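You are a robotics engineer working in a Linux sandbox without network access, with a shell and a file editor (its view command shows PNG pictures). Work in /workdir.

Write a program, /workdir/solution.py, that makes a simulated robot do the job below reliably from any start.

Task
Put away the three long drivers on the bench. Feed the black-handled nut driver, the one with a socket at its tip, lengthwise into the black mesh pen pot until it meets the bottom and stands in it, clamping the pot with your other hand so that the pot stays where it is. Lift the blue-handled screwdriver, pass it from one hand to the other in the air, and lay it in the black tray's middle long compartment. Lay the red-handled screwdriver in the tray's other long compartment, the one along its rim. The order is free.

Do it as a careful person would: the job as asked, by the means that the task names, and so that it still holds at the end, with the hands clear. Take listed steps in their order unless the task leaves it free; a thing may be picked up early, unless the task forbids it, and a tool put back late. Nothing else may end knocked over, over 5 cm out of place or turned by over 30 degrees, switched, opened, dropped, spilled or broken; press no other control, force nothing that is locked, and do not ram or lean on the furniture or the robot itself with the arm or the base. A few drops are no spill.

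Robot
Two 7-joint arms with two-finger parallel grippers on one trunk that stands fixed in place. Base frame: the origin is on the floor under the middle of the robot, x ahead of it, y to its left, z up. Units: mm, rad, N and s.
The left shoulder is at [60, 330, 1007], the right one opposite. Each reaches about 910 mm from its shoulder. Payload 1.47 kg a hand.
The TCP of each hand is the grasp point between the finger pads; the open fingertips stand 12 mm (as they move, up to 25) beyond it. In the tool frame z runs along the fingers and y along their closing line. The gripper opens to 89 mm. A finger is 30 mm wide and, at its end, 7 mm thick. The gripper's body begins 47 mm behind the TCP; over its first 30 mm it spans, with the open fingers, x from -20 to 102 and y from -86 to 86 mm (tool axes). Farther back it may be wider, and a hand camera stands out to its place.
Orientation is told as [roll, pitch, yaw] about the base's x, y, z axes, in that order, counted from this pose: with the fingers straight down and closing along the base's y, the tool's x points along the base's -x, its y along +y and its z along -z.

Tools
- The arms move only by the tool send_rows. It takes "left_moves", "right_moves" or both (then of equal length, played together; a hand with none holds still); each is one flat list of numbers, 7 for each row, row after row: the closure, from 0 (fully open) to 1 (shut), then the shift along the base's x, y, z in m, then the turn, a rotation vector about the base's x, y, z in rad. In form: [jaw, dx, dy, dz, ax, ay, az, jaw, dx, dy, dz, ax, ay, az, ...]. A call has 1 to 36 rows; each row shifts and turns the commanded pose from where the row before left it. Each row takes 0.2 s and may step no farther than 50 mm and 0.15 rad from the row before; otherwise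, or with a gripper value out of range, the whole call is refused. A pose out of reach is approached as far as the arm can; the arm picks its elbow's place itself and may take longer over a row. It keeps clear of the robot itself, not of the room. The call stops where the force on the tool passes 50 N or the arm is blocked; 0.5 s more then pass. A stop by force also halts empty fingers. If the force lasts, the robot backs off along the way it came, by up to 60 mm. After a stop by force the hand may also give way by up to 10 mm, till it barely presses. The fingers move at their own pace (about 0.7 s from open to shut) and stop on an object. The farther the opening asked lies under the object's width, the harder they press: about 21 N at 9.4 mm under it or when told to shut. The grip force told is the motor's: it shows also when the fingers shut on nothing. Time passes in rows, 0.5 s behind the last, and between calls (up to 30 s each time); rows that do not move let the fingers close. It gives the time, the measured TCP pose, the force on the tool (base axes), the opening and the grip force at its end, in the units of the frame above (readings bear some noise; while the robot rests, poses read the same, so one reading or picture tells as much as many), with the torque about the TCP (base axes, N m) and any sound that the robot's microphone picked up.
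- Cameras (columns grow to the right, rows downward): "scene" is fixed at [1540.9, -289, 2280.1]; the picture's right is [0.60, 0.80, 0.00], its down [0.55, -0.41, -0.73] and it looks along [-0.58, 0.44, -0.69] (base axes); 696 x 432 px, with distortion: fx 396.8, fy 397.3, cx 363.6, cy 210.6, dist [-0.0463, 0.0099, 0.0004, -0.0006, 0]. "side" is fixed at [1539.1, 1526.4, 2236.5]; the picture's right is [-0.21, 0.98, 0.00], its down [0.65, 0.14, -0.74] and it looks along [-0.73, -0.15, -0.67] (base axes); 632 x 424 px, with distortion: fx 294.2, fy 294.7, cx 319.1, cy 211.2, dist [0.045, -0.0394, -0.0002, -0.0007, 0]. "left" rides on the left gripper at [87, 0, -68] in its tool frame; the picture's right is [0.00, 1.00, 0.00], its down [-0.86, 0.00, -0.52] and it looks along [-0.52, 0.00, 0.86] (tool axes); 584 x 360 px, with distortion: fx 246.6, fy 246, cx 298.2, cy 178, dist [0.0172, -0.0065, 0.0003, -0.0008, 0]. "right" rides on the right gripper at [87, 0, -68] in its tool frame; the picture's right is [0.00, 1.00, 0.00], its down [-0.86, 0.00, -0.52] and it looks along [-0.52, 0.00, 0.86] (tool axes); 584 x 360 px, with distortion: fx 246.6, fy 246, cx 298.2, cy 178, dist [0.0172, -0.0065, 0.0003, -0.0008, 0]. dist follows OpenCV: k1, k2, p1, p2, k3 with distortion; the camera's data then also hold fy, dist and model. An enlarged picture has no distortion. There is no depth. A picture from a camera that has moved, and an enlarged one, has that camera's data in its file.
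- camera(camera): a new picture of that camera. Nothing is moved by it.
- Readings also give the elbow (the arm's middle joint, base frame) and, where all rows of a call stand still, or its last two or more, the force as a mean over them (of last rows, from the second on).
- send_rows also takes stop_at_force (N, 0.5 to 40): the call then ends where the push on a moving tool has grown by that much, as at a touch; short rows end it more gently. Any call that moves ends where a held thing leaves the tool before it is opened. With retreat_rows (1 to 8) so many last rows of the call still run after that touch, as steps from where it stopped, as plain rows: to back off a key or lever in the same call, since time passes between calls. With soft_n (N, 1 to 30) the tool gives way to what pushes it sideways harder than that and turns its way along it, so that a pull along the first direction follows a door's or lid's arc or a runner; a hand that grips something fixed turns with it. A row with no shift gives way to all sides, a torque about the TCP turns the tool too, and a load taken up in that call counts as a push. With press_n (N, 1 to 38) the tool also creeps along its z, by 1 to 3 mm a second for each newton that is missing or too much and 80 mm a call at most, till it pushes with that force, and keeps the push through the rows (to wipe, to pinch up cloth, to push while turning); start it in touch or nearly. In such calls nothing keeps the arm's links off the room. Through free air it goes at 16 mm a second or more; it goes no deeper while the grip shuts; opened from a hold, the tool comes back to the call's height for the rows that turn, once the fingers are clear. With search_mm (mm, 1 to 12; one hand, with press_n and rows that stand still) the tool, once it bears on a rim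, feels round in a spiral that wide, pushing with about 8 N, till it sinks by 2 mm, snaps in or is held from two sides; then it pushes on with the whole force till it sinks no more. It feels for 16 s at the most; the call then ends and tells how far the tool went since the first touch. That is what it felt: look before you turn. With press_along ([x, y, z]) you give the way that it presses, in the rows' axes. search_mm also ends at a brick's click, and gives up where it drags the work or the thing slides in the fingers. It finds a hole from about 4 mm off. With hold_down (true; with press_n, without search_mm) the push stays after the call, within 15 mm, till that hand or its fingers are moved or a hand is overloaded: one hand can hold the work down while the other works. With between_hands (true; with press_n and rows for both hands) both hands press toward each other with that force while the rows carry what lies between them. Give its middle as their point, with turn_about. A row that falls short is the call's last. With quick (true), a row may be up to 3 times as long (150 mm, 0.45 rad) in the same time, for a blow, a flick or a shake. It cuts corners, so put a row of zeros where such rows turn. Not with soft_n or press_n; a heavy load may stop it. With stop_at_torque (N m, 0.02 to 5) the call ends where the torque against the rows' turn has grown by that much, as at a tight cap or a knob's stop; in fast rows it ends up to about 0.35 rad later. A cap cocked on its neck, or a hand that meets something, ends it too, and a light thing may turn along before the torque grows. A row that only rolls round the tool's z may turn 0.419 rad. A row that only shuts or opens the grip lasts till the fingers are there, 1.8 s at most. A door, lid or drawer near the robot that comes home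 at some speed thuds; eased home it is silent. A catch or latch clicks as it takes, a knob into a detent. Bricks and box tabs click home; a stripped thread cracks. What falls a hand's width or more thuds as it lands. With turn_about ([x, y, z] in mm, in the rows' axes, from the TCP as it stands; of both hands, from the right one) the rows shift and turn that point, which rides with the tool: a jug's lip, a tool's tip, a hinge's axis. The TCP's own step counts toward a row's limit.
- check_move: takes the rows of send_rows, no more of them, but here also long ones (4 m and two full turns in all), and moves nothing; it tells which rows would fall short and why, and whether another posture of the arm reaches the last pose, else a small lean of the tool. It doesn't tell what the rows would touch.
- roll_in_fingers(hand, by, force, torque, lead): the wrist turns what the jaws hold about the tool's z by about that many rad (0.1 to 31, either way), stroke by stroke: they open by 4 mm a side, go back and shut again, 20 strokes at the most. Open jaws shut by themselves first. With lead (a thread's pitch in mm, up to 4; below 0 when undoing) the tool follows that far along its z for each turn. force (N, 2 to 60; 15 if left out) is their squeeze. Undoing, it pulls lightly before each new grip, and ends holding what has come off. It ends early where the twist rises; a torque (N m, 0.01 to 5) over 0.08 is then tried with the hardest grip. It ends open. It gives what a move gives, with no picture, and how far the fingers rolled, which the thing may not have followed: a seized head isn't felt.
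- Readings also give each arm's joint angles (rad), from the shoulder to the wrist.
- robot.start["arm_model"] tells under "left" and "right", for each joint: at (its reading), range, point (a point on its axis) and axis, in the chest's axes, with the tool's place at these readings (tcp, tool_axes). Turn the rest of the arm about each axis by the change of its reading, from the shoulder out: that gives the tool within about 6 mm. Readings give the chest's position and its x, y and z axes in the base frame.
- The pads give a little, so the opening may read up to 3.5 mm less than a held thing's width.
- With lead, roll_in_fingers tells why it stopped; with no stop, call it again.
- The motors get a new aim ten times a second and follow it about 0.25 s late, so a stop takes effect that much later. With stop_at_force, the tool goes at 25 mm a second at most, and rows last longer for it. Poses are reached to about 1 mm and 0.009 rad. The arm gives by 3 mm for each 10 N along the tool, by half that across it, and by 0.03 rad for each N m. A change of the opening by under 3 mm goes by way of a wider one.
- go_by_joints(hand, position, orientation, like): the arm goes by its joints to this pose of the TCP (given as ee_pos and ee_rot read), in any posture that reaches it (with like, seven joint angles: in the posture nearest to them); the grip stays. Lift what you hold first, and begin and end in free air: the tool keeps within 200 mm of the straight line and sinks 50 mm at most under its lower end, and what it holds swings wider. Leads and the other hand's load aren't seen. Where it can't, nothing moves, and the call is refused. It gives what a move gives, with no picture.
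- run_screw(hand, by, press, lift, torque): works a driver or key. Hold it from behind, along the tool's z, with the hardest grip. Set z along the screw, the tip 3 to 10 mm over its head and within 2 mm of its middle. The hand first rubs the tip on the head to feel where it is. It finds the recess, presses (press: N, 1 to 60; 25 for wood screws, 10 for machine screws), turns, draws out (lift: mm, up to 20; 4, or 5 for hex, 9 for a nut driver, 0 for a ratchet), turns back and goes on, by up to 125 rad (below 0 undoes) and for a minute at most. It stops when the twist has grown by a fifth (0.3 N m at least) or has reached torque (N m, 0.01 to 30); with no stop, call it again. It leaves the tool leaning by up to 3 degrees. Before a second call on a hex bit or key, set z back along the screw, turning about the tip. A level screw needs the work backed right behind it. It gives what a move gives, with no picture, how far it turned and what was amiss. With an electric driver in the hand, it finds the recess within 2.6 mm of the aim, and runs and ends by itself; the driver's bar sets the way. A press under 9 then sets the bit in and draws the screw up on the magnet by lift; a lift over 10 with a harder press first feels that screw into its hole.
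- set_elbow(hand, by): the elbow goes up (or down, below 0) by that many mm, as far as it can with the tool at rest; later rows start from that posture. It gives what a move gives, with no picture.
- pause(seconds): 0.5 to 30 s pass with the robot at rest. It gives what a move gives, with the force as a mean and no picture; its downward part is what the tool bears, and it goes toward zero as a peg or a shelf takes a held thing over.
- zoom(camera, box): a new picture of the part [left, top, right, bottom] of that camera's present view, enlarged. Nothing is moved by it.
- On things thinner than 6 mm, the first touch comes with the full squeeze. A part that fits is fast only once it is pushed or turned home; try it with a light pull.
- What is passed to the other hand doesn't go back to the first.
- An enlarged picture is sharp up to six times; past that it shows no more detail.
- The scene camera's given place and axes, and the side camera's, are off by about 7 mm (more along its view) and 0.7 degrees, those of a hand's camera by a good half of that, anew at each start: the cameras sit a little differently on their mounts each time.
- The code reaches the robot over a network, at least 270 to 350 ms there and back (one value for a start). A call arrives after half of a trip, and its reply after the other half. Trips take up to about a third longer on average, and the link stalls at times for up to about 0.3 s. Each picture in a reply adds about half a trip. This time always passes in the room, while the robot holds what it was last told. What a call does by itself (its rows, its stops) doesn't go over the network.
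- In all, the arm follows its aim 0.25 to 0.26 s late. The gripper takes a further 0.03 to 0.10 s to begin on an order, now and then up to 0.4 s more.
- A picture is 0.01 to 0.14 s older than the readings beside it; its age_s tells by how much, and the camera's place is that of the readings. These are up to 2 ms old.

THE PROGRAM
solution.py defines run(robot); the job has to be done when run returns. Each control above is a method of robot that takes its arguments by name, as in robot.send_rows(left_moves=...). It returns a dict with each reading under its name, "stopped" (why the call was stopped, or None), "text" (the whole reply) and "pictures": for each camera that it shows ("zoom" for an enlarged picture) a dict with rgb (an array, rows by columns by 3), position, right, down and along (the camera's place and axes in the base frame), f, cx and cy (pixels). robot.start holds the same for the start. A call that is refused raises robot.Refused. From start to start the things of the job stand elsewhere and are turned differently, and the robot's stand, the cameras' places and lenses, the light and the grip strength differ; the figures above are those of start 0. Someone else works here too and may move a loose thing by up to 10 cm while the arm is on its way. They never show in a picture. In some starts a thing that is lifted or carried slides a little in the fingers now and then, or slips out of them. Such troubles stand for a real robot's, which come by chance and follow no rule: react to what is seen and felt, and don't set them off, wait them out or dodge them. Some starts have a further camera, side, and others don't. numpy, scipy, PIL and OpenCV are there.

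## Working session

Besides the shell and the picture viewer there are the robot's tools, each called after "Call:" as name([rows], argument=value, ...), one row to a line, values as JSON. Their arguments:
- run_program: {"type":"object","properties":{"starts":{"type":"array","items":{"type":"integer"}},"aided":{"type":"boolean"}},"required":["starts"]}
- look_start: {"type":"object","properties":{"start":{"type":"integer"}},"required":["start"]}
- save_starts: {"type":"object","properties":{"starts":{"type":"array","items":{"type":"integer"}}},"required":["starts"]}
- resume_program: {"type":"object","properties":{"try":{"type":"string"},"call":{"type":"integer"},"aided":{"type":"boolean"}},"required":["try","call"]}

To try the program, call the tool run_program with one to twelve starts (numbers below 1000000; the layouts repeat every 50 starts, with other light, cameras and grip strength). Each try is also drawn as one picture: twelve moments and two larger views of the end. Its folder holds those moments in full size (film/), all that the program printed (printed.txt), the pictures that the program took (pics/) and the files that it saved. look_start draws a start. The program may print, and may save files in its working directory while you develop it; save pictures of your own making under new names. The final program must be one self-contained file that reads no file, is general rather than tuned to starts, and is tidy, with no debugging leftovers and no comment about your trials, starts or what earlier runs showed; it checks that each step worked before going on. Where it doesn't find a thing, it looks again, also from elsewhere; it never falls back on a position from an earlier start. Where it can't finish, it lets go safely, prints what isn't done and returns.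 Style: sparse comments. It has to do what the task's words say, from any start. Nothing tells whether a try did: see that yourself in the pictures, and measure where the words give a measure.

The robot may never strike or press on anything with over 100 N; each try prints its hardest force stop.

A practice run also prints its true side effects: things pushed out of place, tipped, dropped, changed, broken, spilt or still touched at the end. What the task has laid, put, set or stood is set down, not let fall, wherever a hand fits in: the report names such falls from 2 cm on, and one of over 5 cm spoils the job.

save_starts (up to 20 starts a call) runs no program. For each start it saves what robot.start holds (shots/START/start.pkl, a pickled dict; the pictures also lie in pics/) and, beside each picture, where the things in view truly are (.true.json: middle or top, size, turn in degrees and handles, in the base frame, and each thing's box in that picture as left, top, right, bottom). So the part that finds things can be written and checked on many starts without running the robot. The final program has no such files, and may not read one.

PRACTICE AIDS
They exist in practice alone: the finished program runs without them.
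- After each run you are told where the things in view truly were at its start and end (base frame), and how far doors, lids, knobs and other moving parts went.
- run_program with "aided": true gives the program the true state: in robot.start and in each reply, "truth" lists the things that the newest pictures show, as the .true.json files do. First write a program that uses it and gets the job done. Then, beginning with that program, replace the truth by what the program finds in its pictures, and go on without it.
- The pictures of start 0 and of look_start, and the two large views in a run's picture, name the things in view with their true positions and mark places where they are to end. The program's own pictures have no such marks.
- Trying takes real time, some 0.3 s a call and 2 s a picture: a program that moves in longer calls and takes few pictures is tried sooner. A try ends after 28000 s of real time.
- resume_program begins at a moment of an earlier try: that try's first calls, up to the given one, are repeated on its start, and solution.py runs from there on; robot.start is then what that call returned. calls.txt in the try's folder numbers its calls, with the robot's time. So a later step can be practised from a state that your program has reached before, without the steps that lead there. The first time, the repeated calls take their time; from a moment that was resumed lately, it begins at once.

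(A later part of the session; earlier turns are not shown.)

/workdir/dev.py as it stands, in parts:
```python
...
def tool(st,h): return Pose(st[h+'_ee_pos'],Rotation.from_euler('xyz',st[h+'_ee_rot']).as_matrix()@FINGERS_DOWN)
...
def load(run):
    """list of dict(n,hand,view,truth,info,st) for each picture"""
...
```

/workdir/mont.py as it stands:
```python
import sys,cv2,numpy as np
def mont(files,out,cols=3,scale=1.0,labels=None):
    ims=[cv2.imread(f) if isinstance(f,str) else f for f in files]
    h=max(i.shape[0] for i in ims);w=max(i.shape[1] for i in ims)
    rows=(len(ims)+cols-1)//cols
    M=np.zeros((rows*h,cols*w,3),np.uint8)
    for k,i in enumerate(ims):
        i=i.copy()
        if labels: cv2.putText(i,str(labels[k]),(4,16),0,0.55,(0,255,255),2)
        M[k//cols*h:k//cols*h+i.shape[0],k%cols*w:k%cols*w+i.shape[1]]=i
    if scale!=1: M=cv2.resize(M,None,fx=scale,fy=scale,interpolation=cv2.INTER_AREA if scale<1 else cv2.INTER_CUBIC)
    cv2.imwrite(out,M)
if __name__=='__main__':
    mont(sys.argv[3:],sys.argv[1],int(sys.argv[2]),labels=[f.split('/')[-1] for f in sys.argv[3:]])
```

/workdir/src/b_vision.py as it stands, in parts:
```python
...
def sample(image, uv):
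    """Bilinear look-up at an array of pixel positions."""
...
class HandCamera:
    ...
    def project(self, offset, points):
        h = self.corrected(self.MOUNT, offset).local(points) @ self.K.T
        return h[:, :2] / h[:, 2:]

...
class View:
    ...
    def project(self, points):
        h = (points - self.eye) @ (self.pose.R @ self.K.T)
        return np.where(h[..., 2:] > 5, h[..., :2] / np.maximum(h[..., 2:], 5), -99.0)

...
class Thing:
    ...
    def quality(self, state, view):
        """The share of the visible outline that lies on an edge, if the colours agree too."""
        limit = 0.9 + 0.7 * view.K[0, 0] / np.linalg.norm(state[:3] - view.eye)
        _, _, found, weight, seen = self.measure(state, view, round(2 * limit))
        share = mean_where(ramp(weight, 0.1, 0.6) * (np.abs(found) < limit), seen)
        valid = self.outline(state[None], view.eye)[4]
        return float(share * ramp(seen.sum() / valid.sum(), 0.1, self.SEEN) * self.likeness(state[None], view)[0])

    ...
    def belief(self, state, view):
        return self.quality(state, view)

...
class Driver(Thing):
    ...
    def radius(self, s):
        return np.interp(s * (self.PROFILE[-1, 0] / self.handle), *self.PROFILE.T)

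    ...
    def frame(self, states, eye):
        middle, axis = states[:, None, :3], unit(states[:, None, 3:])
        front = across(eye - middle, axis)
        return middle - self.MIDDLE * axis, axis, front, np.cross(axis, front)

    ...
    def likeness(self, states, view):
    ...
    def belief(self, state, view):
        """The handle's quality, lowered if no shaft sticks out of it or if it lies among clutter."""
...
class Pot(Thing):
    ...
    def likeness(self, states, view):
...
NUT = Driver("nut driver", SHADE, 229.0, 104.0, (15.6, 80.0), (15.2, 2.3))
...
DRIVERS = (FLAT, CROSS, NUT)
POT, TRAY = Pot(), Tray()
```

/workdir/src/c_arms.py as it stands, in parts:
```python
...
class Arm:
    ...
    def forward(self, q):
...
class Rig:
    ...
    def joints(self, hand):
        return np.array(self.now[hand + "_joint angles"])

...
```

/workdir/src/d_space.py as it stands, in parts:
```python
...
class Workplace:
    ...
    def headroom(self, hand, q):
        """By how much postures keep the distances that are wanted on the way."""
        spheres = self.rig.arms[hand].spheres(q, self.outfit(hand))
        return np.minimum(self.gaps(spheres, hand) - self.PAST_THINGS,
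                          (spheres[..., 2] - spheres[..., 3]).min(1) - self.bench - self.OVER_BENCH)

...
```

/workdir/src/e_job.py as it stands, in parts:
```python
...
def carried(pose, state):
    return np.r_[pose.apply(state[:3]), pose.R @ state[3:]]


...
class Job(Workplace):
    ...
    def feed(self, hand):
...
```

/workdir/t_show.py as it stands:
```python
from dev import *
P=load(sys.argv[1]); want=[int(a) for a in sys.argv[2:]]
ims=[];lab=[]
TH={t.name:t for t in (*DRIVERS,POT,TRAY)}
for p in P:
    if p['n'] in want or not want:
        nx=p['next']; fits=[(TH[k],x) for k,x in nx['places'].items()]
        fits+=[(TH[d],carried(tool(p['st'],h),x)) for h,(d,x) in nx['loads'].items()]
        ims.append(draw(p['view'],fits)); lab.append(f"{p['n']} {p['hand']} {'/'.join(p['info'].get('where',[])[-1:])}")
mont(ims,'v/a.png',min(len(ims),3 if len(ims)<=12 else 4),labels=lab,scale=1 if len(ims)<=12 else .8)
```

```bash
cd /workdir; grep -v "^= refresh.*False" runs/010_start0/trace.txt | cut -c1-190 | sed -n '11,190p'
```

```text
> stow(red screwdriver)
> pick(red screwdriver,{'right': 0, 'left': 4},[89.00,33.00])
= plan_pick(red screwdriver,{'right': 0, 'left': 4},[89.00,33.00]) -> [right,[89.00,-1,0,0,40.35],[ 0.78  0.68  0.16  1.27 -0.07  1.16 -0.7 ]]  cpu0.1
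  5 go_b left t18 [ 380.6  519.8 1050.1] w 88.9 88.9 F [0.5, 0.5, 0.5] g 0.0 q [-0.4 -0.4 -0.1  2.2 -0.1  1.3 -0.5] 
  6 go_b right t22 [469.8 184.2 908.2] w 88.9 88.9 F [0.7, 0.2, -0.8] g 0.1 q [ 0.8  0.7  0.2  1.3 -0.1  1.2 -0.7] 
  7 send right t24 [469.6 184.3 908.4] w 88.9 40.5 F [-0.1, 0.1, 0.1] g 0.1 q [ 0.8  0.7  0.2  1.3 -0.1  1.2 -0.7] 
  8 camera right
= follow(red screwdriver,[View]) -> 0.54 [467.39 229.82 764.17   0.05  -1.    -0.06] cpu0.0
  9 send right t27 [468.8 189.  827.2] w 88.9 40.5 F [0.5, -0.2, -0.4] g 0.0 q [ 0.8  0.8  0.2  1.3 -0.1  1.  -0.7] 
  10 camera right
= follow(red screwdriver,[View,View]) -> 0.31 [467.58 229.7  764.3    0.05  -1.    -0.05] cpu0.1
  11 send right t31 [468.9 191.9 778.3] w 88.9 40.5 F [0.3, -0.1, -0.3] g 0.1 q [ 0.8  0.9  0.2  1.4 -0.1  0.9 -0.7] 
  12 send right t33 [469.  191.8 778.5] w 88.9 27.7 F [-0.2, 0.8, 0.3] g 20.6 q [ 0.8  0.9  0.2  1.4 -0.1  0.9 -0.7] 
  13 send right t36 [469.5 191.2 908.9] w 88.9 27.7 F [0.3, 0.0, 0.4] g 21.0 q [ 0.8  0.7  0.2  1.2 -0.1  1.2 -0.7] 
  14 camera right
= check_load(right,[View]) -> 0.00 [37.05  0.21 16.33 -1.    0.   -0.  ] cpu0.0
> lay(right)
= plan_lay(right) -> [[-1,0,0,0],[ 0.14  0.17  0.04  2.02 -0.02  0.9   0.19]]  cpu0.1
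  15 go_b right t39 [ 567.7 -242.3  912.3] w 88.9 27.7 F [-0.8, -0.2, -0.7] g 21.1 q [ 0.1  0.2  0.   2.  -0.   0.9  0.2] 
  16 camera right
= check_load(right,[View]) -> 3.25 [37.5  -1.93 15.44 -1.   -0.   -0.01] cpu0.1
= follow(tray,[View]) -> 6.54 [ 550.39 -319.2   750.56   -0.  ] cpu0.0
= plan_lay(right,[-1]) -> [[-1,0,2,0],[ 0.14  0.14  0.04  2.05 -0.02  0.89  0.19]]  cpu0.1
  17 send right t42 [ 561.7 -241.2  831. ] w 88.9 27.7 F [-0.2, -0.1, -0.6] g 20.4 q [ 0.1  0.3  0.   2.1 -0.   0.7  0.2] 
  18 camera right
= check_load(right,[View]) -> 0.00 [37.5  -1.93 15.44 -1.   -0.   -0.01] cpu0.0
= follow(tray,[View]) -> 0.44 [ 550.38 -319.27  750.92    0.  ] cpu0.3
  19 send right t44 [ 561.3 -240.6  826.3] w 88.9 27.7 F [-0.2, -0.2, -1.2] g 20.7 q [ 0.1  0.3  0.   2.1 -0.   0.7  0.2] 
  20 send right t48 [ 560.9 -238.9  782.5] w 88.9 27.7 F [0.2, 0.6, -0.1] g 20.6 q [ 0.2  0.4  0.   2.2 -0.1  0.5  0.2] stopped in row 16 (right hand): the force on the tool changed by as mu
  21 send right t50 [ 560.9 -238.9  782.5] w 88.9 36.4 F [-0.1, 0.2, 0.3] g 0.0 q [ 0.2  0.4  0.   2.2 -0.1  0.5  0.2] 
  22 send right t53 [ 551.7 -238.9  911. ] w 88.9 36.4 F [-0.3, -0.2, -0.2] g 0.0 q [ 0.2  0.1  0.   2.1 -0.   0.9  0.2] 
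  23 send right t55 [ 551.6 -238.9  910.8] w 88.9 88.8 F [0.3, 0.0, 0.9] g 0.0 q [ 0.2  0.1  0.   2.1 -0.   0.9  0.2] 
  24 camera right
= follow(red screwdriver,[View],0.30) -> 2.51 [ 599.58 -234.9   768.28   -1.     -0.     -0.06] cpu0.5
= in_lane(red screwdriver) -> True  cpu0.0
> stow(blue screwdriver)
> pick(blue screwdriver,{'left': 0},[89.00,33.00])
= plan_pick(blue screwdriver,{'left': 0},[89.00,33.00]) -> [left,[89.00,-1,0,0,40.00],[ 0.16  0.17  0.07  2.01  0.04  0.95 -1.38]]  cpu0.1
  25 go_b right t58 [ 379.5 -519.9 1050.3] w 88.9 88.8 F [0.2, -0.4, -0.6] g 0.0 q [-0.4 -0.4 -0.1  2.2 -0.1  1.3 -0.5] 
  26 go_b left t61 [550.2 208.2 908. ] w 88.9 88.8 F [-0.4, -0.1, 0.0] g 0.0 q [ 0.2  0.2  0.1  2.   0.   0.9 -1.4] 
  27 send left t63 [550.1 208.2 907.9] w 40.3 88.8 F [0.0, -0.6, -0.5] g 0.1 q [ 0.2  0.2  0.1  2.   0.   0.9 -1.4] 
  28 camera left
= follow(blue screwdriver,[View]) -> 1.14 [549.01 165.42 764.93   0.01   1.    -0.05] cpu0.0
  29 send left t66 [548.7 206.2 827.2] w 40.3 88.8 F [-0.1, 0.1, -0.9] g 0.1 q [ 0.2  0.3  0.1  2.1  0.   0.7 -1.4] 
  30 camera left
= follow(blue screwdriver,[View,View]) -> 0.41 [549.16 165.27 764.58   0.01   1.    -0.05] cpu0.0
  31 send left t70 [551.5 202.4 778.6] w 40.3 88.8 F [-0.5, -0.2, -1.1] g 0.1 q [ 0.2  0.4  0.1  2.1  0.   0.6 -1.4] 
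  32 send left t72 [551.4 202.3 778.9] w 27.7 88.8 F [-0.6, 0.4, 0.3] g 20.9 q [ 0.2  0.4  0.1  2.1  0.   0.6 -1.4] 
  33 send left t75 [549.7 203.4 909.4] w 27.7 88.8 F [-0.4, -0.3, -0.2] g 20.9 q [ 0.1  0.2  0.1  2.   0.   1.  -1.4] 
  34 camera left
= check_load(left,[View]) -> 2.32 [36.41  1.   15.98 -1.    0.    0.02] cpu0.1
> hand_over(left)
  35 send right t78 [ 379.9 -520.  1050.1] w 27.7 60.0 F [0.2, 0.4, 0.4] g 0.1 q [-0.4 -0.4 -0.1  2.2 -0.1  1.3 -0.5] 
  36 go_b left t81 [465.6 169.1 915. ] w 0.0 60.0 F [1.2, 0.9, 0.1] g 16.1 q [0.1 0.3 0.  1.9 0.5 1.5 0.3] stopped (left hand): the held thing left the tool; the commanded pose is now the me
! hand_over(left) Failed('the left arm was stopped (stopped (left hand): the held thing left the tool; the commanded pose is now the measured one)')
! stow(blue screwdriver) Failed('the left arm was stopped (stopped (left hand): the held thing left the tool; the commanded pose is now the measured one)')
> withdraw()
> stow(blue screwdriver)
> search(blue screwdriver)
  37 send left t83 [466.  166.6 914.8] w 88.9 60.0 F [0.5, 0.4, -0.8] g 0.0 q [0.1 0.3 0.  1.9 0.5 1.5 0.3] 
  38 go_b left t86 [ 402.6  169.3 1090.1] w 88.9 60.0 F [0.0, 0.4, -0.7] g 0.0 q [ 0.3 -0.6  0.2  2.3 -0.1  1.1  0.5] 
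  39 camera left
= identify(blue screwdriver,[View]) -> True [514.18 174.49 765.08  -0.52   0.85  -0.05] cpu0.2
> pick(blue screwdriver,{'left': 0},[89.00,33.00])
= plan_pick(blue screwdriver,{'left': 0},[89.00,33.00]) -> [left,[89.00,-1,0,0,40.00],[ 0.2  -0.02  0.06  2.26  0.04  0.88 -0.8 ]]  cpu0.1
  40 go_b left t89 [491.3 212.2 907.2] w 88.9 60.0 F [0.5, 0.5, 0.0] g 0.0 q [ 0.2 -0.   0.   2.3  0.   0.9 -0.8] 
  41 send left t91 [491.1 212.  907.4] w 39.6 60.0 F [0.1, 0.7, 1.0] g 0.0 q [ 0.2 -0.   0.   2.3  0.   0.9 -0.8] 
  42 camera left
= follow(blue screwdriver,[View]) -> 0.40 [514.02 174.81 764.92  -0.52   0.85  -0.05] cpu0.0
= follow(nut driver,[View],0.66) -> 25.26 [636.79 382.99 758.87   0.1   -0.89  -0.44] cpu0.3
= refresh(View,[blue screwdriver]) -> True  cpu0.3
= plan_pick(blue screwdriver,{'left': 0},[89.00,33.00]) -> [left,[89.00,-1,0,0,40.00],[ 0.2  -0.03  0.06  2.26  0.04  0.88 -0.8 ]]  cpu0.1
  43 go_b left t93 [491.1 212.  907.4] w 39.6 60.0 F [0.4, -0.4, 0.4] g 0.1 q [ 0.2 -0.   0.   2.3  0.   0.9 -0.8] 
  44 send left t94 [491.1 212.  907.4] w 39.6 60.0 F [0.0, -0.3, 0.5] g 0.1 q [ 0.2 -0.   0.   2.3  0.   0.9 -0.8] 
  45 camera left
= follow(blue screwdriver,[View]) -> 0.03 [514.03 174.8  764.92  -0.52   0.85  -0.05] cpu0.0
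  46 send left t97 [493.5 210.1 827.5] w 39.6 60.0 F [-0.4, -0.3, -0.8] g 0.1 q [ 0.2  0.1  0.   2.3  0.   0.6 -0.8] 
  47 camera left
= follow(blue screwdriver,[View,View]) -> 0.44 [513.88 174.94 764.6   -0.52   0.85  -0.05] cpu0.1
! follow(nut driver,[View],0.66) Lost('the nut driver is not where it was')
  48 send left t102 [494.9 206.7 779.4] w 39.6 60.0 F [-0.5, 0.3, -0.1] g 0.1 q [ 0.2  0.3  0.   2.3  0.   0.5 -0.8] 
  49 send left t104 [494.8 206.6 779.4] w 27.9 60.0 F [-0.8, 0.1, 0.4] g 20.7 q [ 0.2  0.3  0.   2.3  0.   0.5 -0.8] 
  50 send left t107 [494.  206.1 909.4] w 27.9 60.0 F [-0.2, 0.6, -0.3] g 20.3 q [ 0.2 -0.   0.   2.2  0.   0.9 -0.8] 
  51 camera left
= check_load(left,[View]) -> 1.58 [35.97  0.3  16.79 -1.    0.01  0.01] cpu0.1
> hand_over(left)
  52 send right t109 [ 379.9 -519.9 1050.1] w 27.9 60.0 F [-0.3, -0.5, -0.3] g 0.0 q [-0.4 -0.4 -0.1  2.2 -0.1  1.3 -0.5] 
  53 go_b left t112 [428.9 155.3 929.4] w 27.9 60.0 F [-1.0, 0.3, -0.5] g 20.8 q [ 0.1  0.1 -0.   2.2  0.7  1.4  0.8] 
  54 go_b left t115 [506.2 127.2 920.2] w 27.1 60.0 F [-0.1, 0.4, -0.9] g 21.3 q [-0.2  0.5  0.1  2.2  1.5  1.6  2.1] 
  55 go_b right t118 [450.9 -24.8 919.6] w 27.1 60.0 F [0.1, 0.5, 0.5] g 0.1 q [ 0.   0.3  0.1  2.4  1.7  1.5 -1.1] 
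  56 camera left
  57 camera right
= check_load(left,[View,View]) -> 3.24 [37.8   0.09 15.97 -1.   -0.   -0.  ] cpu0.1
  58 send right t122 [449.3  45.9 918.8] w 27.1 60.0 F [0.0, 0.1, -0.9] g 0.0 q [ 0.1  0.4  0.2  2.3  1.8  1.4 -1.2] 
  59 camera left
  60 camera right
= check_load(left,[View,View]) -> 1.33 [37.77  0.1  15.68 -1.    0.    0.01] cpu0.1
  61 send right t126 [448.2  97.4 920.7] w 27.1 60.0 F [-0.3, 0.9, -0.9] g 0.1 q [ 0.2  0.4  0.3  2.2  1.9  1.3 -1.2] 
  62 send right t128 [448.2  96.9 920.8] w 27.1 32.6 F [0.0, 0.0, -0.2] g 21.4 q [ 0.2  0.4  0.3  2.2  1.9  1.3 -1.2] 
  63 send left t130 [505.3 127.1 920. ] w 60.0 32.6 F [0.4, 0.0, -0.3] g 0.0 q [-0.2  0.5  0.1  2.2  1.5  1.6  2.1] 
  64 send left t133 [506.2 237.3 919.8] w 60.0 32.6 F [-0.2, -0.1, 1.3] g 0.1 q [-0.3  0.5 -0.   2.1  1.3  1.8  2.1] 
  65 go_b left t137 [ 379.8  520.2 1049.8] w 60.0 32.6 F [0.2, -0.8, -0.5] g 0.2 q [-0.4 -0.4 -0.1  2.2 -0.   1.3 -0.5] 
  66 camera right
= check_load(right,[View]) -> 7.94 [21.9  -0.27 12.43  1.    0.01 -0.04] cpu0.1
> lay(right)
= plan_lay(right) -> [[1,0,0,0],[ 0.03 -0.05  0.01  2.24  0.    1.04  0.02]]  cpu0.1
  67 go_b right t140 [425.1 -64.9 953.4] w 60.0 32.6 F [0.0, -0.1, -0.2] g 21.2 q [ 0.1  0.1  0.1  2.2  0.9  1.3 -0.4] 
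  68 go_b right t142 [ 475.  -315.7  914.4] w 60.0 31.9 F [0.3, -0.1, -2.0] g 20.8 q [ 0.  -0.1  0.   2.2  0.   1.   0. ] 
  69 camera right
= check_load(right,[View]) -> 4.70 [21.05 -0.49 11.94  1.   -0.   -0.01] cpu0.1
= follow(tray,[View]) -> 2.94 [ 550.39 -316.36  750.55   -0.  ] cpu0.0
= plan_lay(right,[1]) -> [[1,0,0,0],[ 0.03 -0.07  0.01  2.27  0.    1.    0.04]]  cpu0.1
  70 send right t145 [ 476.1 -311.2  832.6] w 60.0 31.9 F [0.7, 0.1, -1.5] g 20.5 q [ 0.   0.1  0.   2.4 -0.   0.8  0. ] 
  71 camera right
= check_load(right,[View]) -> 2.18 [21.15 -0.6  11.66  1.    0.   -0.02] cpu0.1
= follow(tray,[View]) -> 4.61 [ 554.99 -316.26  750.79    0.  ] cpu0.0
  72 send right t147 [ 480.5 -313.1  827.7] w 60.0 31.9 F [0.2, -0.3, 0.1] g 20.9 q [0.  0.1 0.  2.3 0.  0.8 0. ] 
  73 send right t151 [ 479.  -312.6  784.6] w 60.0 31.9 F [0.1, -0.4, -0.4] g 20.7 q [0.  0.2 0.  2.4 0.  0.6 0. ] stopped in row 15 (right hand): the force on the tool changed by as much as
  74 send right t152 [ 478.9 -312.6  784.3] w 60.0 41.3 F [-0.3, 0.1, 0.2] g 0.1 q [0.  0.2 0.  2.4 0.  0.6 0. ] 
  75 send right t156 [ 489.2 -313.2  914. ] w 60.0 41.3 F [-0.2, 0.1, -0.1] g 0.1 q [ 0.  -0.   0.   2.2  0.   1.   0. ] 
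  76 send right t158 [ 489.1 -313.3  913.7] w 60.0 88.7 F [-0.2, -0.4, -0.1] g 0.0 q [ 0.  -0.   0.   2.2  0.   1.   0. ] 
  77 camera right
= follow(blue screwdriver,[View],0.30) -> 3.68 [ 498.88 -314.61  769.11    1.      0.01   -0.05] cpu0.0
= in_lane(blue screwdriver) -> True  cpu0.0
> stand()
> pick(nut driver,{'left': 0, 'right': 6},[33.00])
= plan_pick(nut driver,{'left': 0, 'right': 6},[33.00]) -> [left,[33.00,1,0,0,48.54],[ 0.15  0.52 -0.01  1.56 -0.46  1.22 -1.12]]  cpu0.1
  78 go_b right t160 [ 379.3 -520.2 1049.8] w 60.0 88.7 F [0.0, 0.9, -0.2] g 0.0 q [-0.4 -0.4 -0.1  2.2 -0.1  1.3 -0.5] 
  79 go_b left t162 [642.4 336.3 898.2] w 60.0 88.7 F [0.6, -0.2, -0.3] g 0.1 q [ 0.1  0.5  0.   1.6 -0.5  1.2 -1.1] 
  80 send left t164 [642.2 336.4 898.5] w 48.1 88.7 F [0.3, 0.9, -0.9] g 0.0 q [ 0.1  0.5  0.   1.6 -0.5  1.2 -1.1] 
  81 camera left
= follow(nut driver,[View]) -> 25.85 [635.72 396.03 763.27  -0.06  -1.    -0.04] cpu0.1
= plan_pick(nut driver,{'left': 0, 'right': 6},[33.00]) -> [left,[33.00,1,0,0,48.54],[-0.13  0.42  0.01  1.66 -0.05  1.05 -1.72]]  cpu0.1
  82 go_b left t167 [636.4 407.9 907.5] w 48.1 88.7 F [-0.3, 0.2, -0.2] g 0.1 q [-0.2  0.4  0.   1.7 -0.1  1.1 -1.7] 
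  83 send left t170 [637.  409.3 907.5] w 48.1 88.7 F [-0.5, 0.2, -0.2] g 0.1 q [-0.2  0.4  0.   1.7 -0.1  1.1 -1.7] 
  84 camera left
= follow(nut driver,[View]) -> 1.91 [635.9  395.86 765.16  -0.05  -1.    -0.04] cpu0.0
  85 send left t173 [635.7 412.6 828.4] w 48.1 88.7 F [0.2, 0.2, 1.3] g 0.0 q [-0.2  0.5  0.   1.7 -0.1  0.9 -1.7] 
  86 camera left
= follow(nut driver,[View,View]) -> 0.34 [635.82 395.57 765.    -0.06  -1.    -0.04] cpu0.0
  87 send left t177 [637.5 412.6 779.9] w 48.1 88.7 F [0.6, 0.0, -0.3] g 0.0 q [-0.2  0.6  0.   1.8 -0.1  0.8 -1.7] 
  88 send left t179 [637.5 412.6 779.9] w 33.3 88.7 F [0.9, 1.2, 0.4] g 21.1 q [-0.2  0.6  0.   1.8 -0.1  0.8 -1.7] 
  89 send left t182 [637.4 412.9 910.5] w 33.3 88.7 F [0.3, -0.8, -1.1] g 20.3 q [-0.2  0.4  0.1  1.6 -0.1  1.1 -1.7] 
  90 camera left
= check_load(left,[View]) -> 0.00 [17.65  0.71 14.24  1.   -0.    0.  ] cpu0.0
> clamp(right)
  91 send right t184 [ 379.7 -519.7 1050.2] w 33.3 88.7 F [0.4, -0.8, 0.2] g 0.2 q [-0.4 -0.4 -0.1  2.2 -0.1  1.3 -0.5] 
  92 go_b right t187 [ 578.4 -131.8  913.9] w 33.3 88.7 F [-0.2, 0.0, -0.6] g 0.1 q [-0.1  0.3  0.1  2.2  1.6  1.2 -2.5] 
  93 camera right
= follow(pen pot,[View]) -> 1.66 [609.92 -15.07 751.71] cpu0.0
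  94 send right t190 [593.4 -80.  852.6] w 33.3 88.7 F [-0.7, 0.3, -1.2] g 0.0 q [-0.   0.5  0.2  2.1  1.7  1.1 -2.6] 
  95 camera right
= follow(pen pot,[View,View]) -> 0.69 [609.99 -15.48 752.26] cpu0.0
  96 send right t194 [607.6 -20.2 835.9] w 33.3 88.7 F [-0.5, 0.9, -0.1] g 0.0 q [ 0.1  0.6  0.2  1.9  1.8  1.  -2.6] 
  97 send right t196 [607.7 -20.5 835.5] w 33.3 79.3 F [-0.8, 0.7, 2.0] g 21.1 q [ 0.1  0.7  0.2  1.9  1.8  1.  -2.6] 
> feed(left)
   REFUSED go_by_joints it found no way there; nothing moved
! feed(left) Failed('go_by_joints was refused: it found no way there; nothing moved')
! stand() Failed('go_by_joints was refused: it found no way there; nothing moved')
> withdraw()
  98 send right t198 [607.7 -20.5 835.5] w 33.3 88.7 F [0.1, 0.3, 0.7] g 0.1 q [ 0.1  0.7  0.2  1.9  1.8  1.  -2.6] 
  99 send right t201 [ 583.3 -113.5  861.1] w 33.3 88.7 F [-0.6, 0.4, -0.2] g 0.0 q [-0.1  0.5  0.1  2.1  1.7  1.2 -2.6] 
> stand()
> clamp(right)
  100 send right t203 [ 583.3 -113.3  861.1] w 33.3 88.7 F [-0.3, 0.5, 0.9] g 0.1 q [-0.1  0.5  0.1  2.1  1.7  1.2 -2.6] 
  101 go_b right t204 [ 578.4 -132.1  917.1] w 33.3 88.7 F [0.7, -0.3, -0.1] g 0.1 q [-0.1  0.3  0.1  2.2  1.6  1.2 -2.5] 
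  102 camera right
= follow(pen pot,[View]) -> 1.02 [609.17 -14.87 752.4 ] cpu0.0
  103 send right t207 [591.7 -79.5 851.3] w 33.3 88.7 F [-0.1, 0.1, 0.3] g 0.1 q [-0.   0.5  0.2  2.1  1.7  1.1 -2.6] 
  104 camera right
= follow(pen pot,[View,View]) -> 0.14 [609.19 -14.76 752.31] cpu0.0
  105 send right t211 [608.4 -20.4 835.7] w 33.3 88.7 F [0.3, 0.3, 0.3] g 0.1 q [ 0.1  0.7  0.2  1.9  1.8  1.  -2.6] 
  106 send right t213 [608.4 -20.6 835.8] w 33.3 79.4 F [-0.2, -0.3, 0.9] g 20.5 q [ 0.1  0.6  0.2  1.9  1.8  1.  -2.6] 
> feed(left)
   REFUSED go_by_joints it found no way there; nothing moved
! feed(left) Failed('go_by_joints was refused: it found no way there; nothing moved')
! stand() Failed('go_by_joints was refused: it found no way there; nothing moved')
> withdraw()
  107 send right t216 [608.4 -20.6 835.8] w 33.3 88.7 F [-0.1, 0.0, -0.3] g 0.1 q [ 0.1  0.6  0.2  1.9  1.8  1.  -2.6] 
  108 send right t219 [ 583.6 -113.9  861.7] w 33.3 88.7 F [0.4, -0.2, -0.2] g 0.2 q [-0.1  0.5  0.1  2.1  1.6  1.1 -2.6] 
```

```bash
cd /workdir; python t_show.py 010_start0 14 16 18 24 42 56 57 60 66 71 90 95
```

```text
(no output)
```

View /workdir/v/a.png

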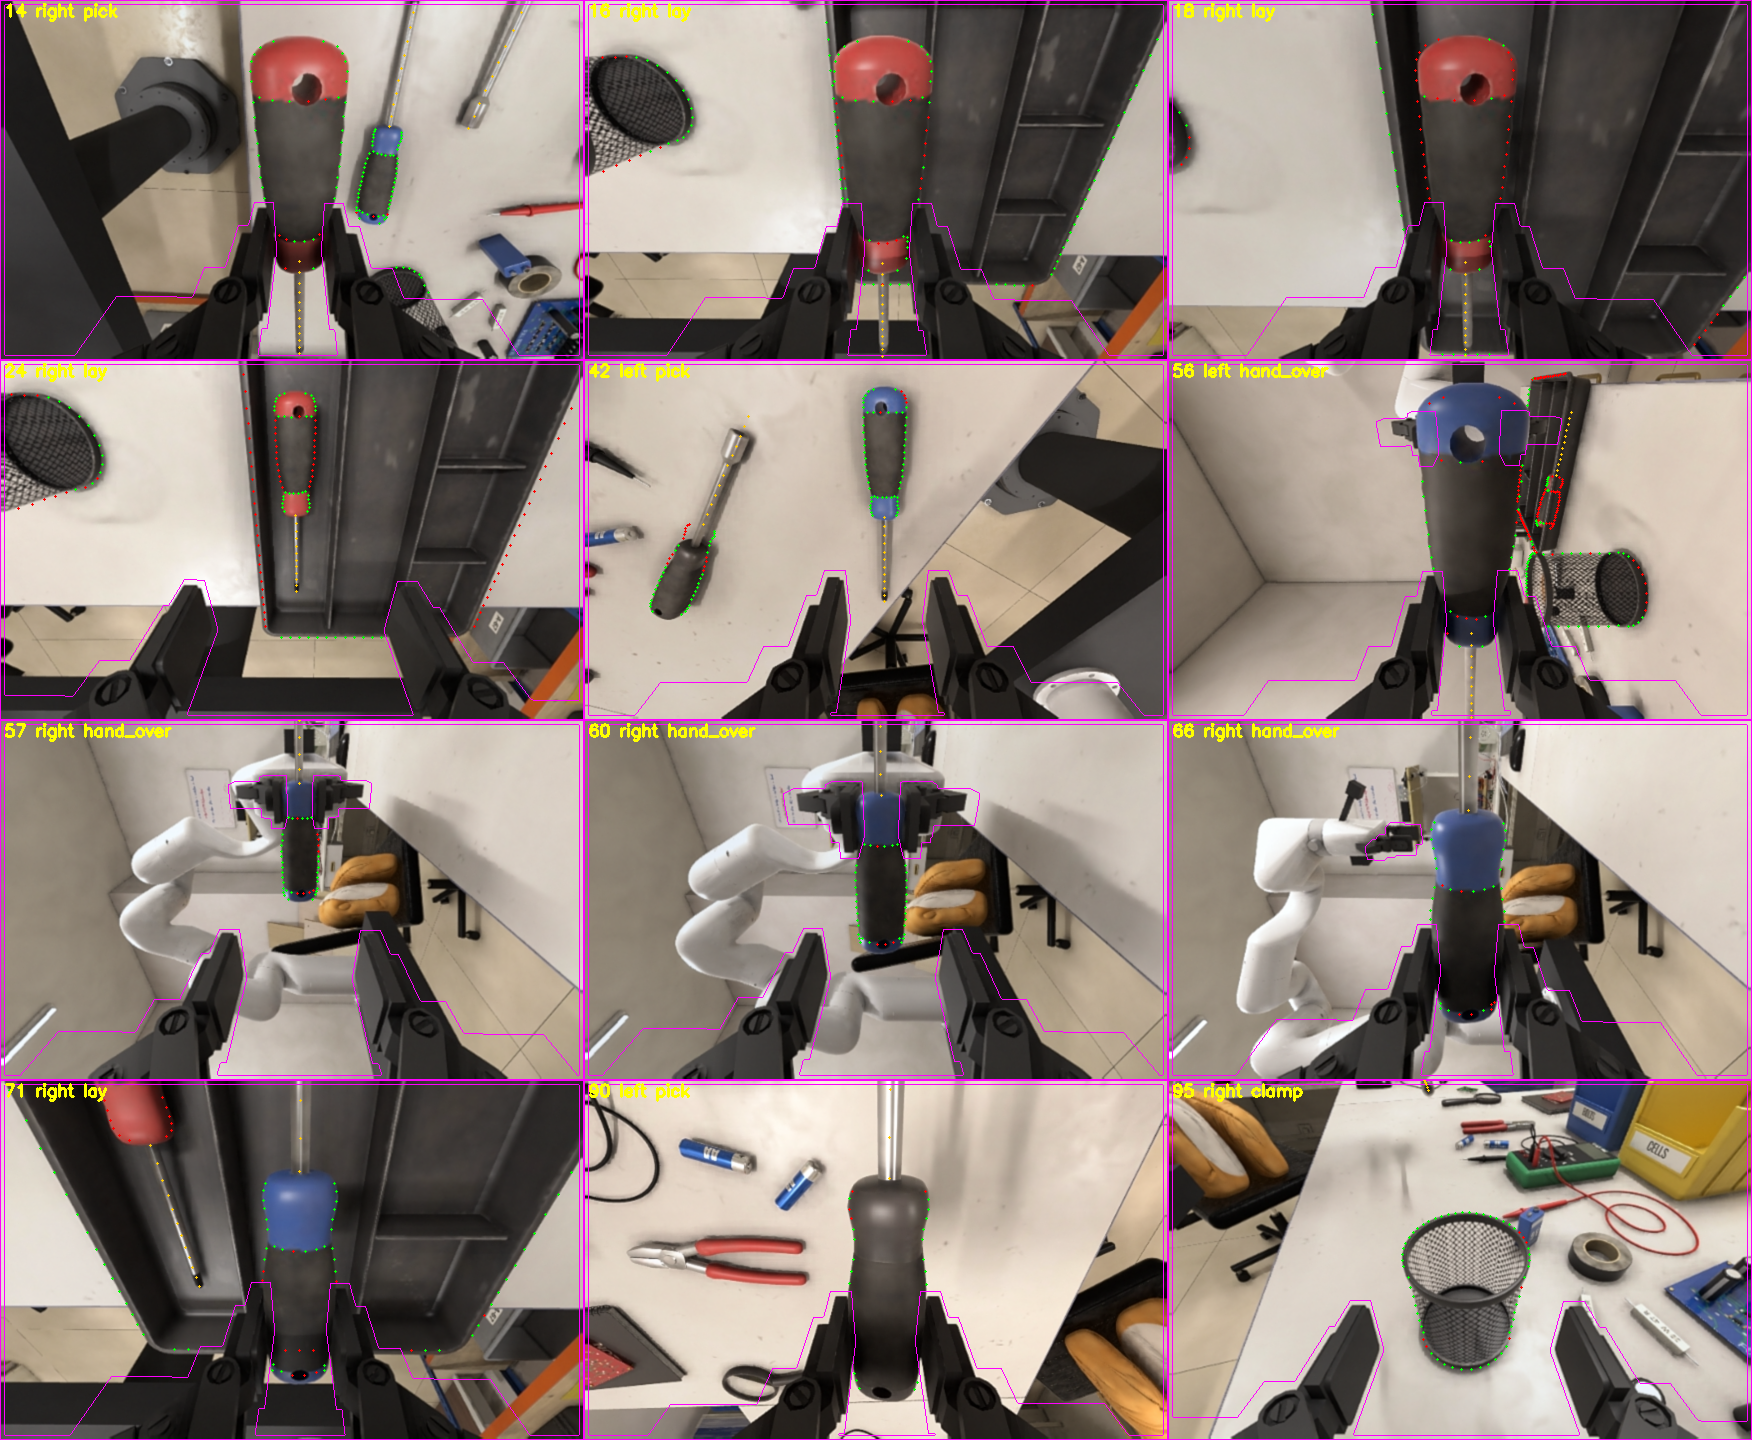

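```bash
cd /workdir; cat >> dev.py <<'E'
TH={t.name:t for t in (*DRIVERS,POT,TRAY)}
def job_at(run,n):
    L=pickle.load(open(glob.glob(f'/workdir/runs/{run}*/log.pkl')[0],'rb'))
    class R: start=L[0][2]; Refused=KeyError
    j=Job(R); j.rig.now=[e[2] for e in L[:n+1] if e[0]!='camera'][-1]; info=L[min(n+1,len(L)-1)][3]
    j.places={TH[k]:x for k,x in info['places'].items()}; j.loads={h:(TH[d],x) for h,(d,x) in info['loads'].items()}
    return j
E
cat > t_x.py <<'E'
from dev import *
j=job_at('010_start0',97)
def sw(h,q):
    a=j.rig.arms[h]; q0=j.rig.joints(h); print('swing',q0,'->',q)
    path=q0+np.linspace(0,1,9)[:,None]*(q-q0); t,R,P,A=a.forward(path); print(np.c_[t,R[:,:,2],j.headroom(h,path)]); raise SystemExit
j.rig.swing=sw
try: j.feed('left')
except SystemExit: pass
for p in load('010_start0'):
    if p['n'] in (42,47,81,84,86,90):
        v=p['view']; x=np.r_[635.8,395.6,765,-.055,-.998,-.04] if p['n']<90 else carried(tool(p['st'],'left'),p['info']['loads']['left'][1])
        end,axis,front,side=NUT.frame(x[None],v.eye)
        s=np.array([7,24,38,52,68,86,96])[:,None]
        print(p['n'],NUT.likeness(x[None],v),round(NUT.quality(x,v),2),round(NUT.belief(x,v),2),[np.round(sample(v.light,v.project(end+s*axis+NUT.radius(s)*(l*side+.8*front))),2)[0] for l in(-.6,.6)])
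E
python t_x.py
```

```text
swing [-0.18  0.42  0.06  1.65 -0.08  1.06 -1.72] -> [0.08 0.27 0.13 1.92 1.77 1.24 0.91]
[[ 636.64  413.6   909.91    0.      0.04   -1.     53.98]
 [ 628.62  346.42  907.88   -0.01   -0.16   -0.99   49.84]
 [ 620.88  280.24  914.82   -0.02   -0.37   -0.93   55.68]
 [ 613.86  217.18  930.39   -0.02   -0.55   -0.84   71.63]
 [ 608.05  159.25  953.68   -0.01   -0.71   -0.71   96.1 ]
 [ 603.93  108.18  983.37    0.02   -0.84   -0.55   87.29]
 [ 601.91   65.4  1017.68    0.05   -0.93   -0.37   60.12]
 [ 602.26   31.9  1054.6     0.11   -0.98   -0.19   25.29]
 [ 605.06    8.23 1091.93    0.17   -0.98   -0.      9.1 ]]
42 [0.17] 0.15 0.15 [array([0.98, 0.41, 0.4 , 0.38, 0.4 , 0.37, 0.39], dtype=float32), array([0.73, 0.25, 0.25, 0.24, 0.2 , 0.3 , 0.28], dtype=float32)]
47 [0.] 0.0 0.0 [array([0.59, 0.42, 0.43, 0.37, 0.39, 0.37, 0.44], dtype=float32), array([0.83, 0.25, 0.24, 0.23, 0.19, 0.31, 0.28], dtype=float32)]
81 [0.17] 0.17 0.17 [array([0.58, 0.35, 0.36, 0.38, 0.31, 0.36, 0.35], dtype=float32), array([0.68, 0.38, 0.37, 0.32, 0.32, 0.32, 0.32], dtype=float32)]
84 [1.] 1.0 1.0 [array([0.34, 0.36, 0.39, 0.37, 0.34, 0.38, 0.39], dtype=float32), array([0.33, 0.29, 0.28, 0.26, 0.27, 0.36, 0.39], dtype=float32)]
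86 [1.] 1.0 1.0 [array([0.51, 0.26, 0.17, 0.24, 0.27, 0.35, 0.39], dtype=float32), array([0.33, 0.23, 0.2 , 0.2 , 0.24, 0.32, 0.37], dtype=float32)]
90 [0.1] 0.1 0.1 [array([0.81, 0.18, 0.05, 0.12, 0.26, 0.36, 0.41], dtype=float32), array([0.56, 0.13, 0.06, 0.17, 0.28, 0.35, 0.45], dtype=float32)]
```

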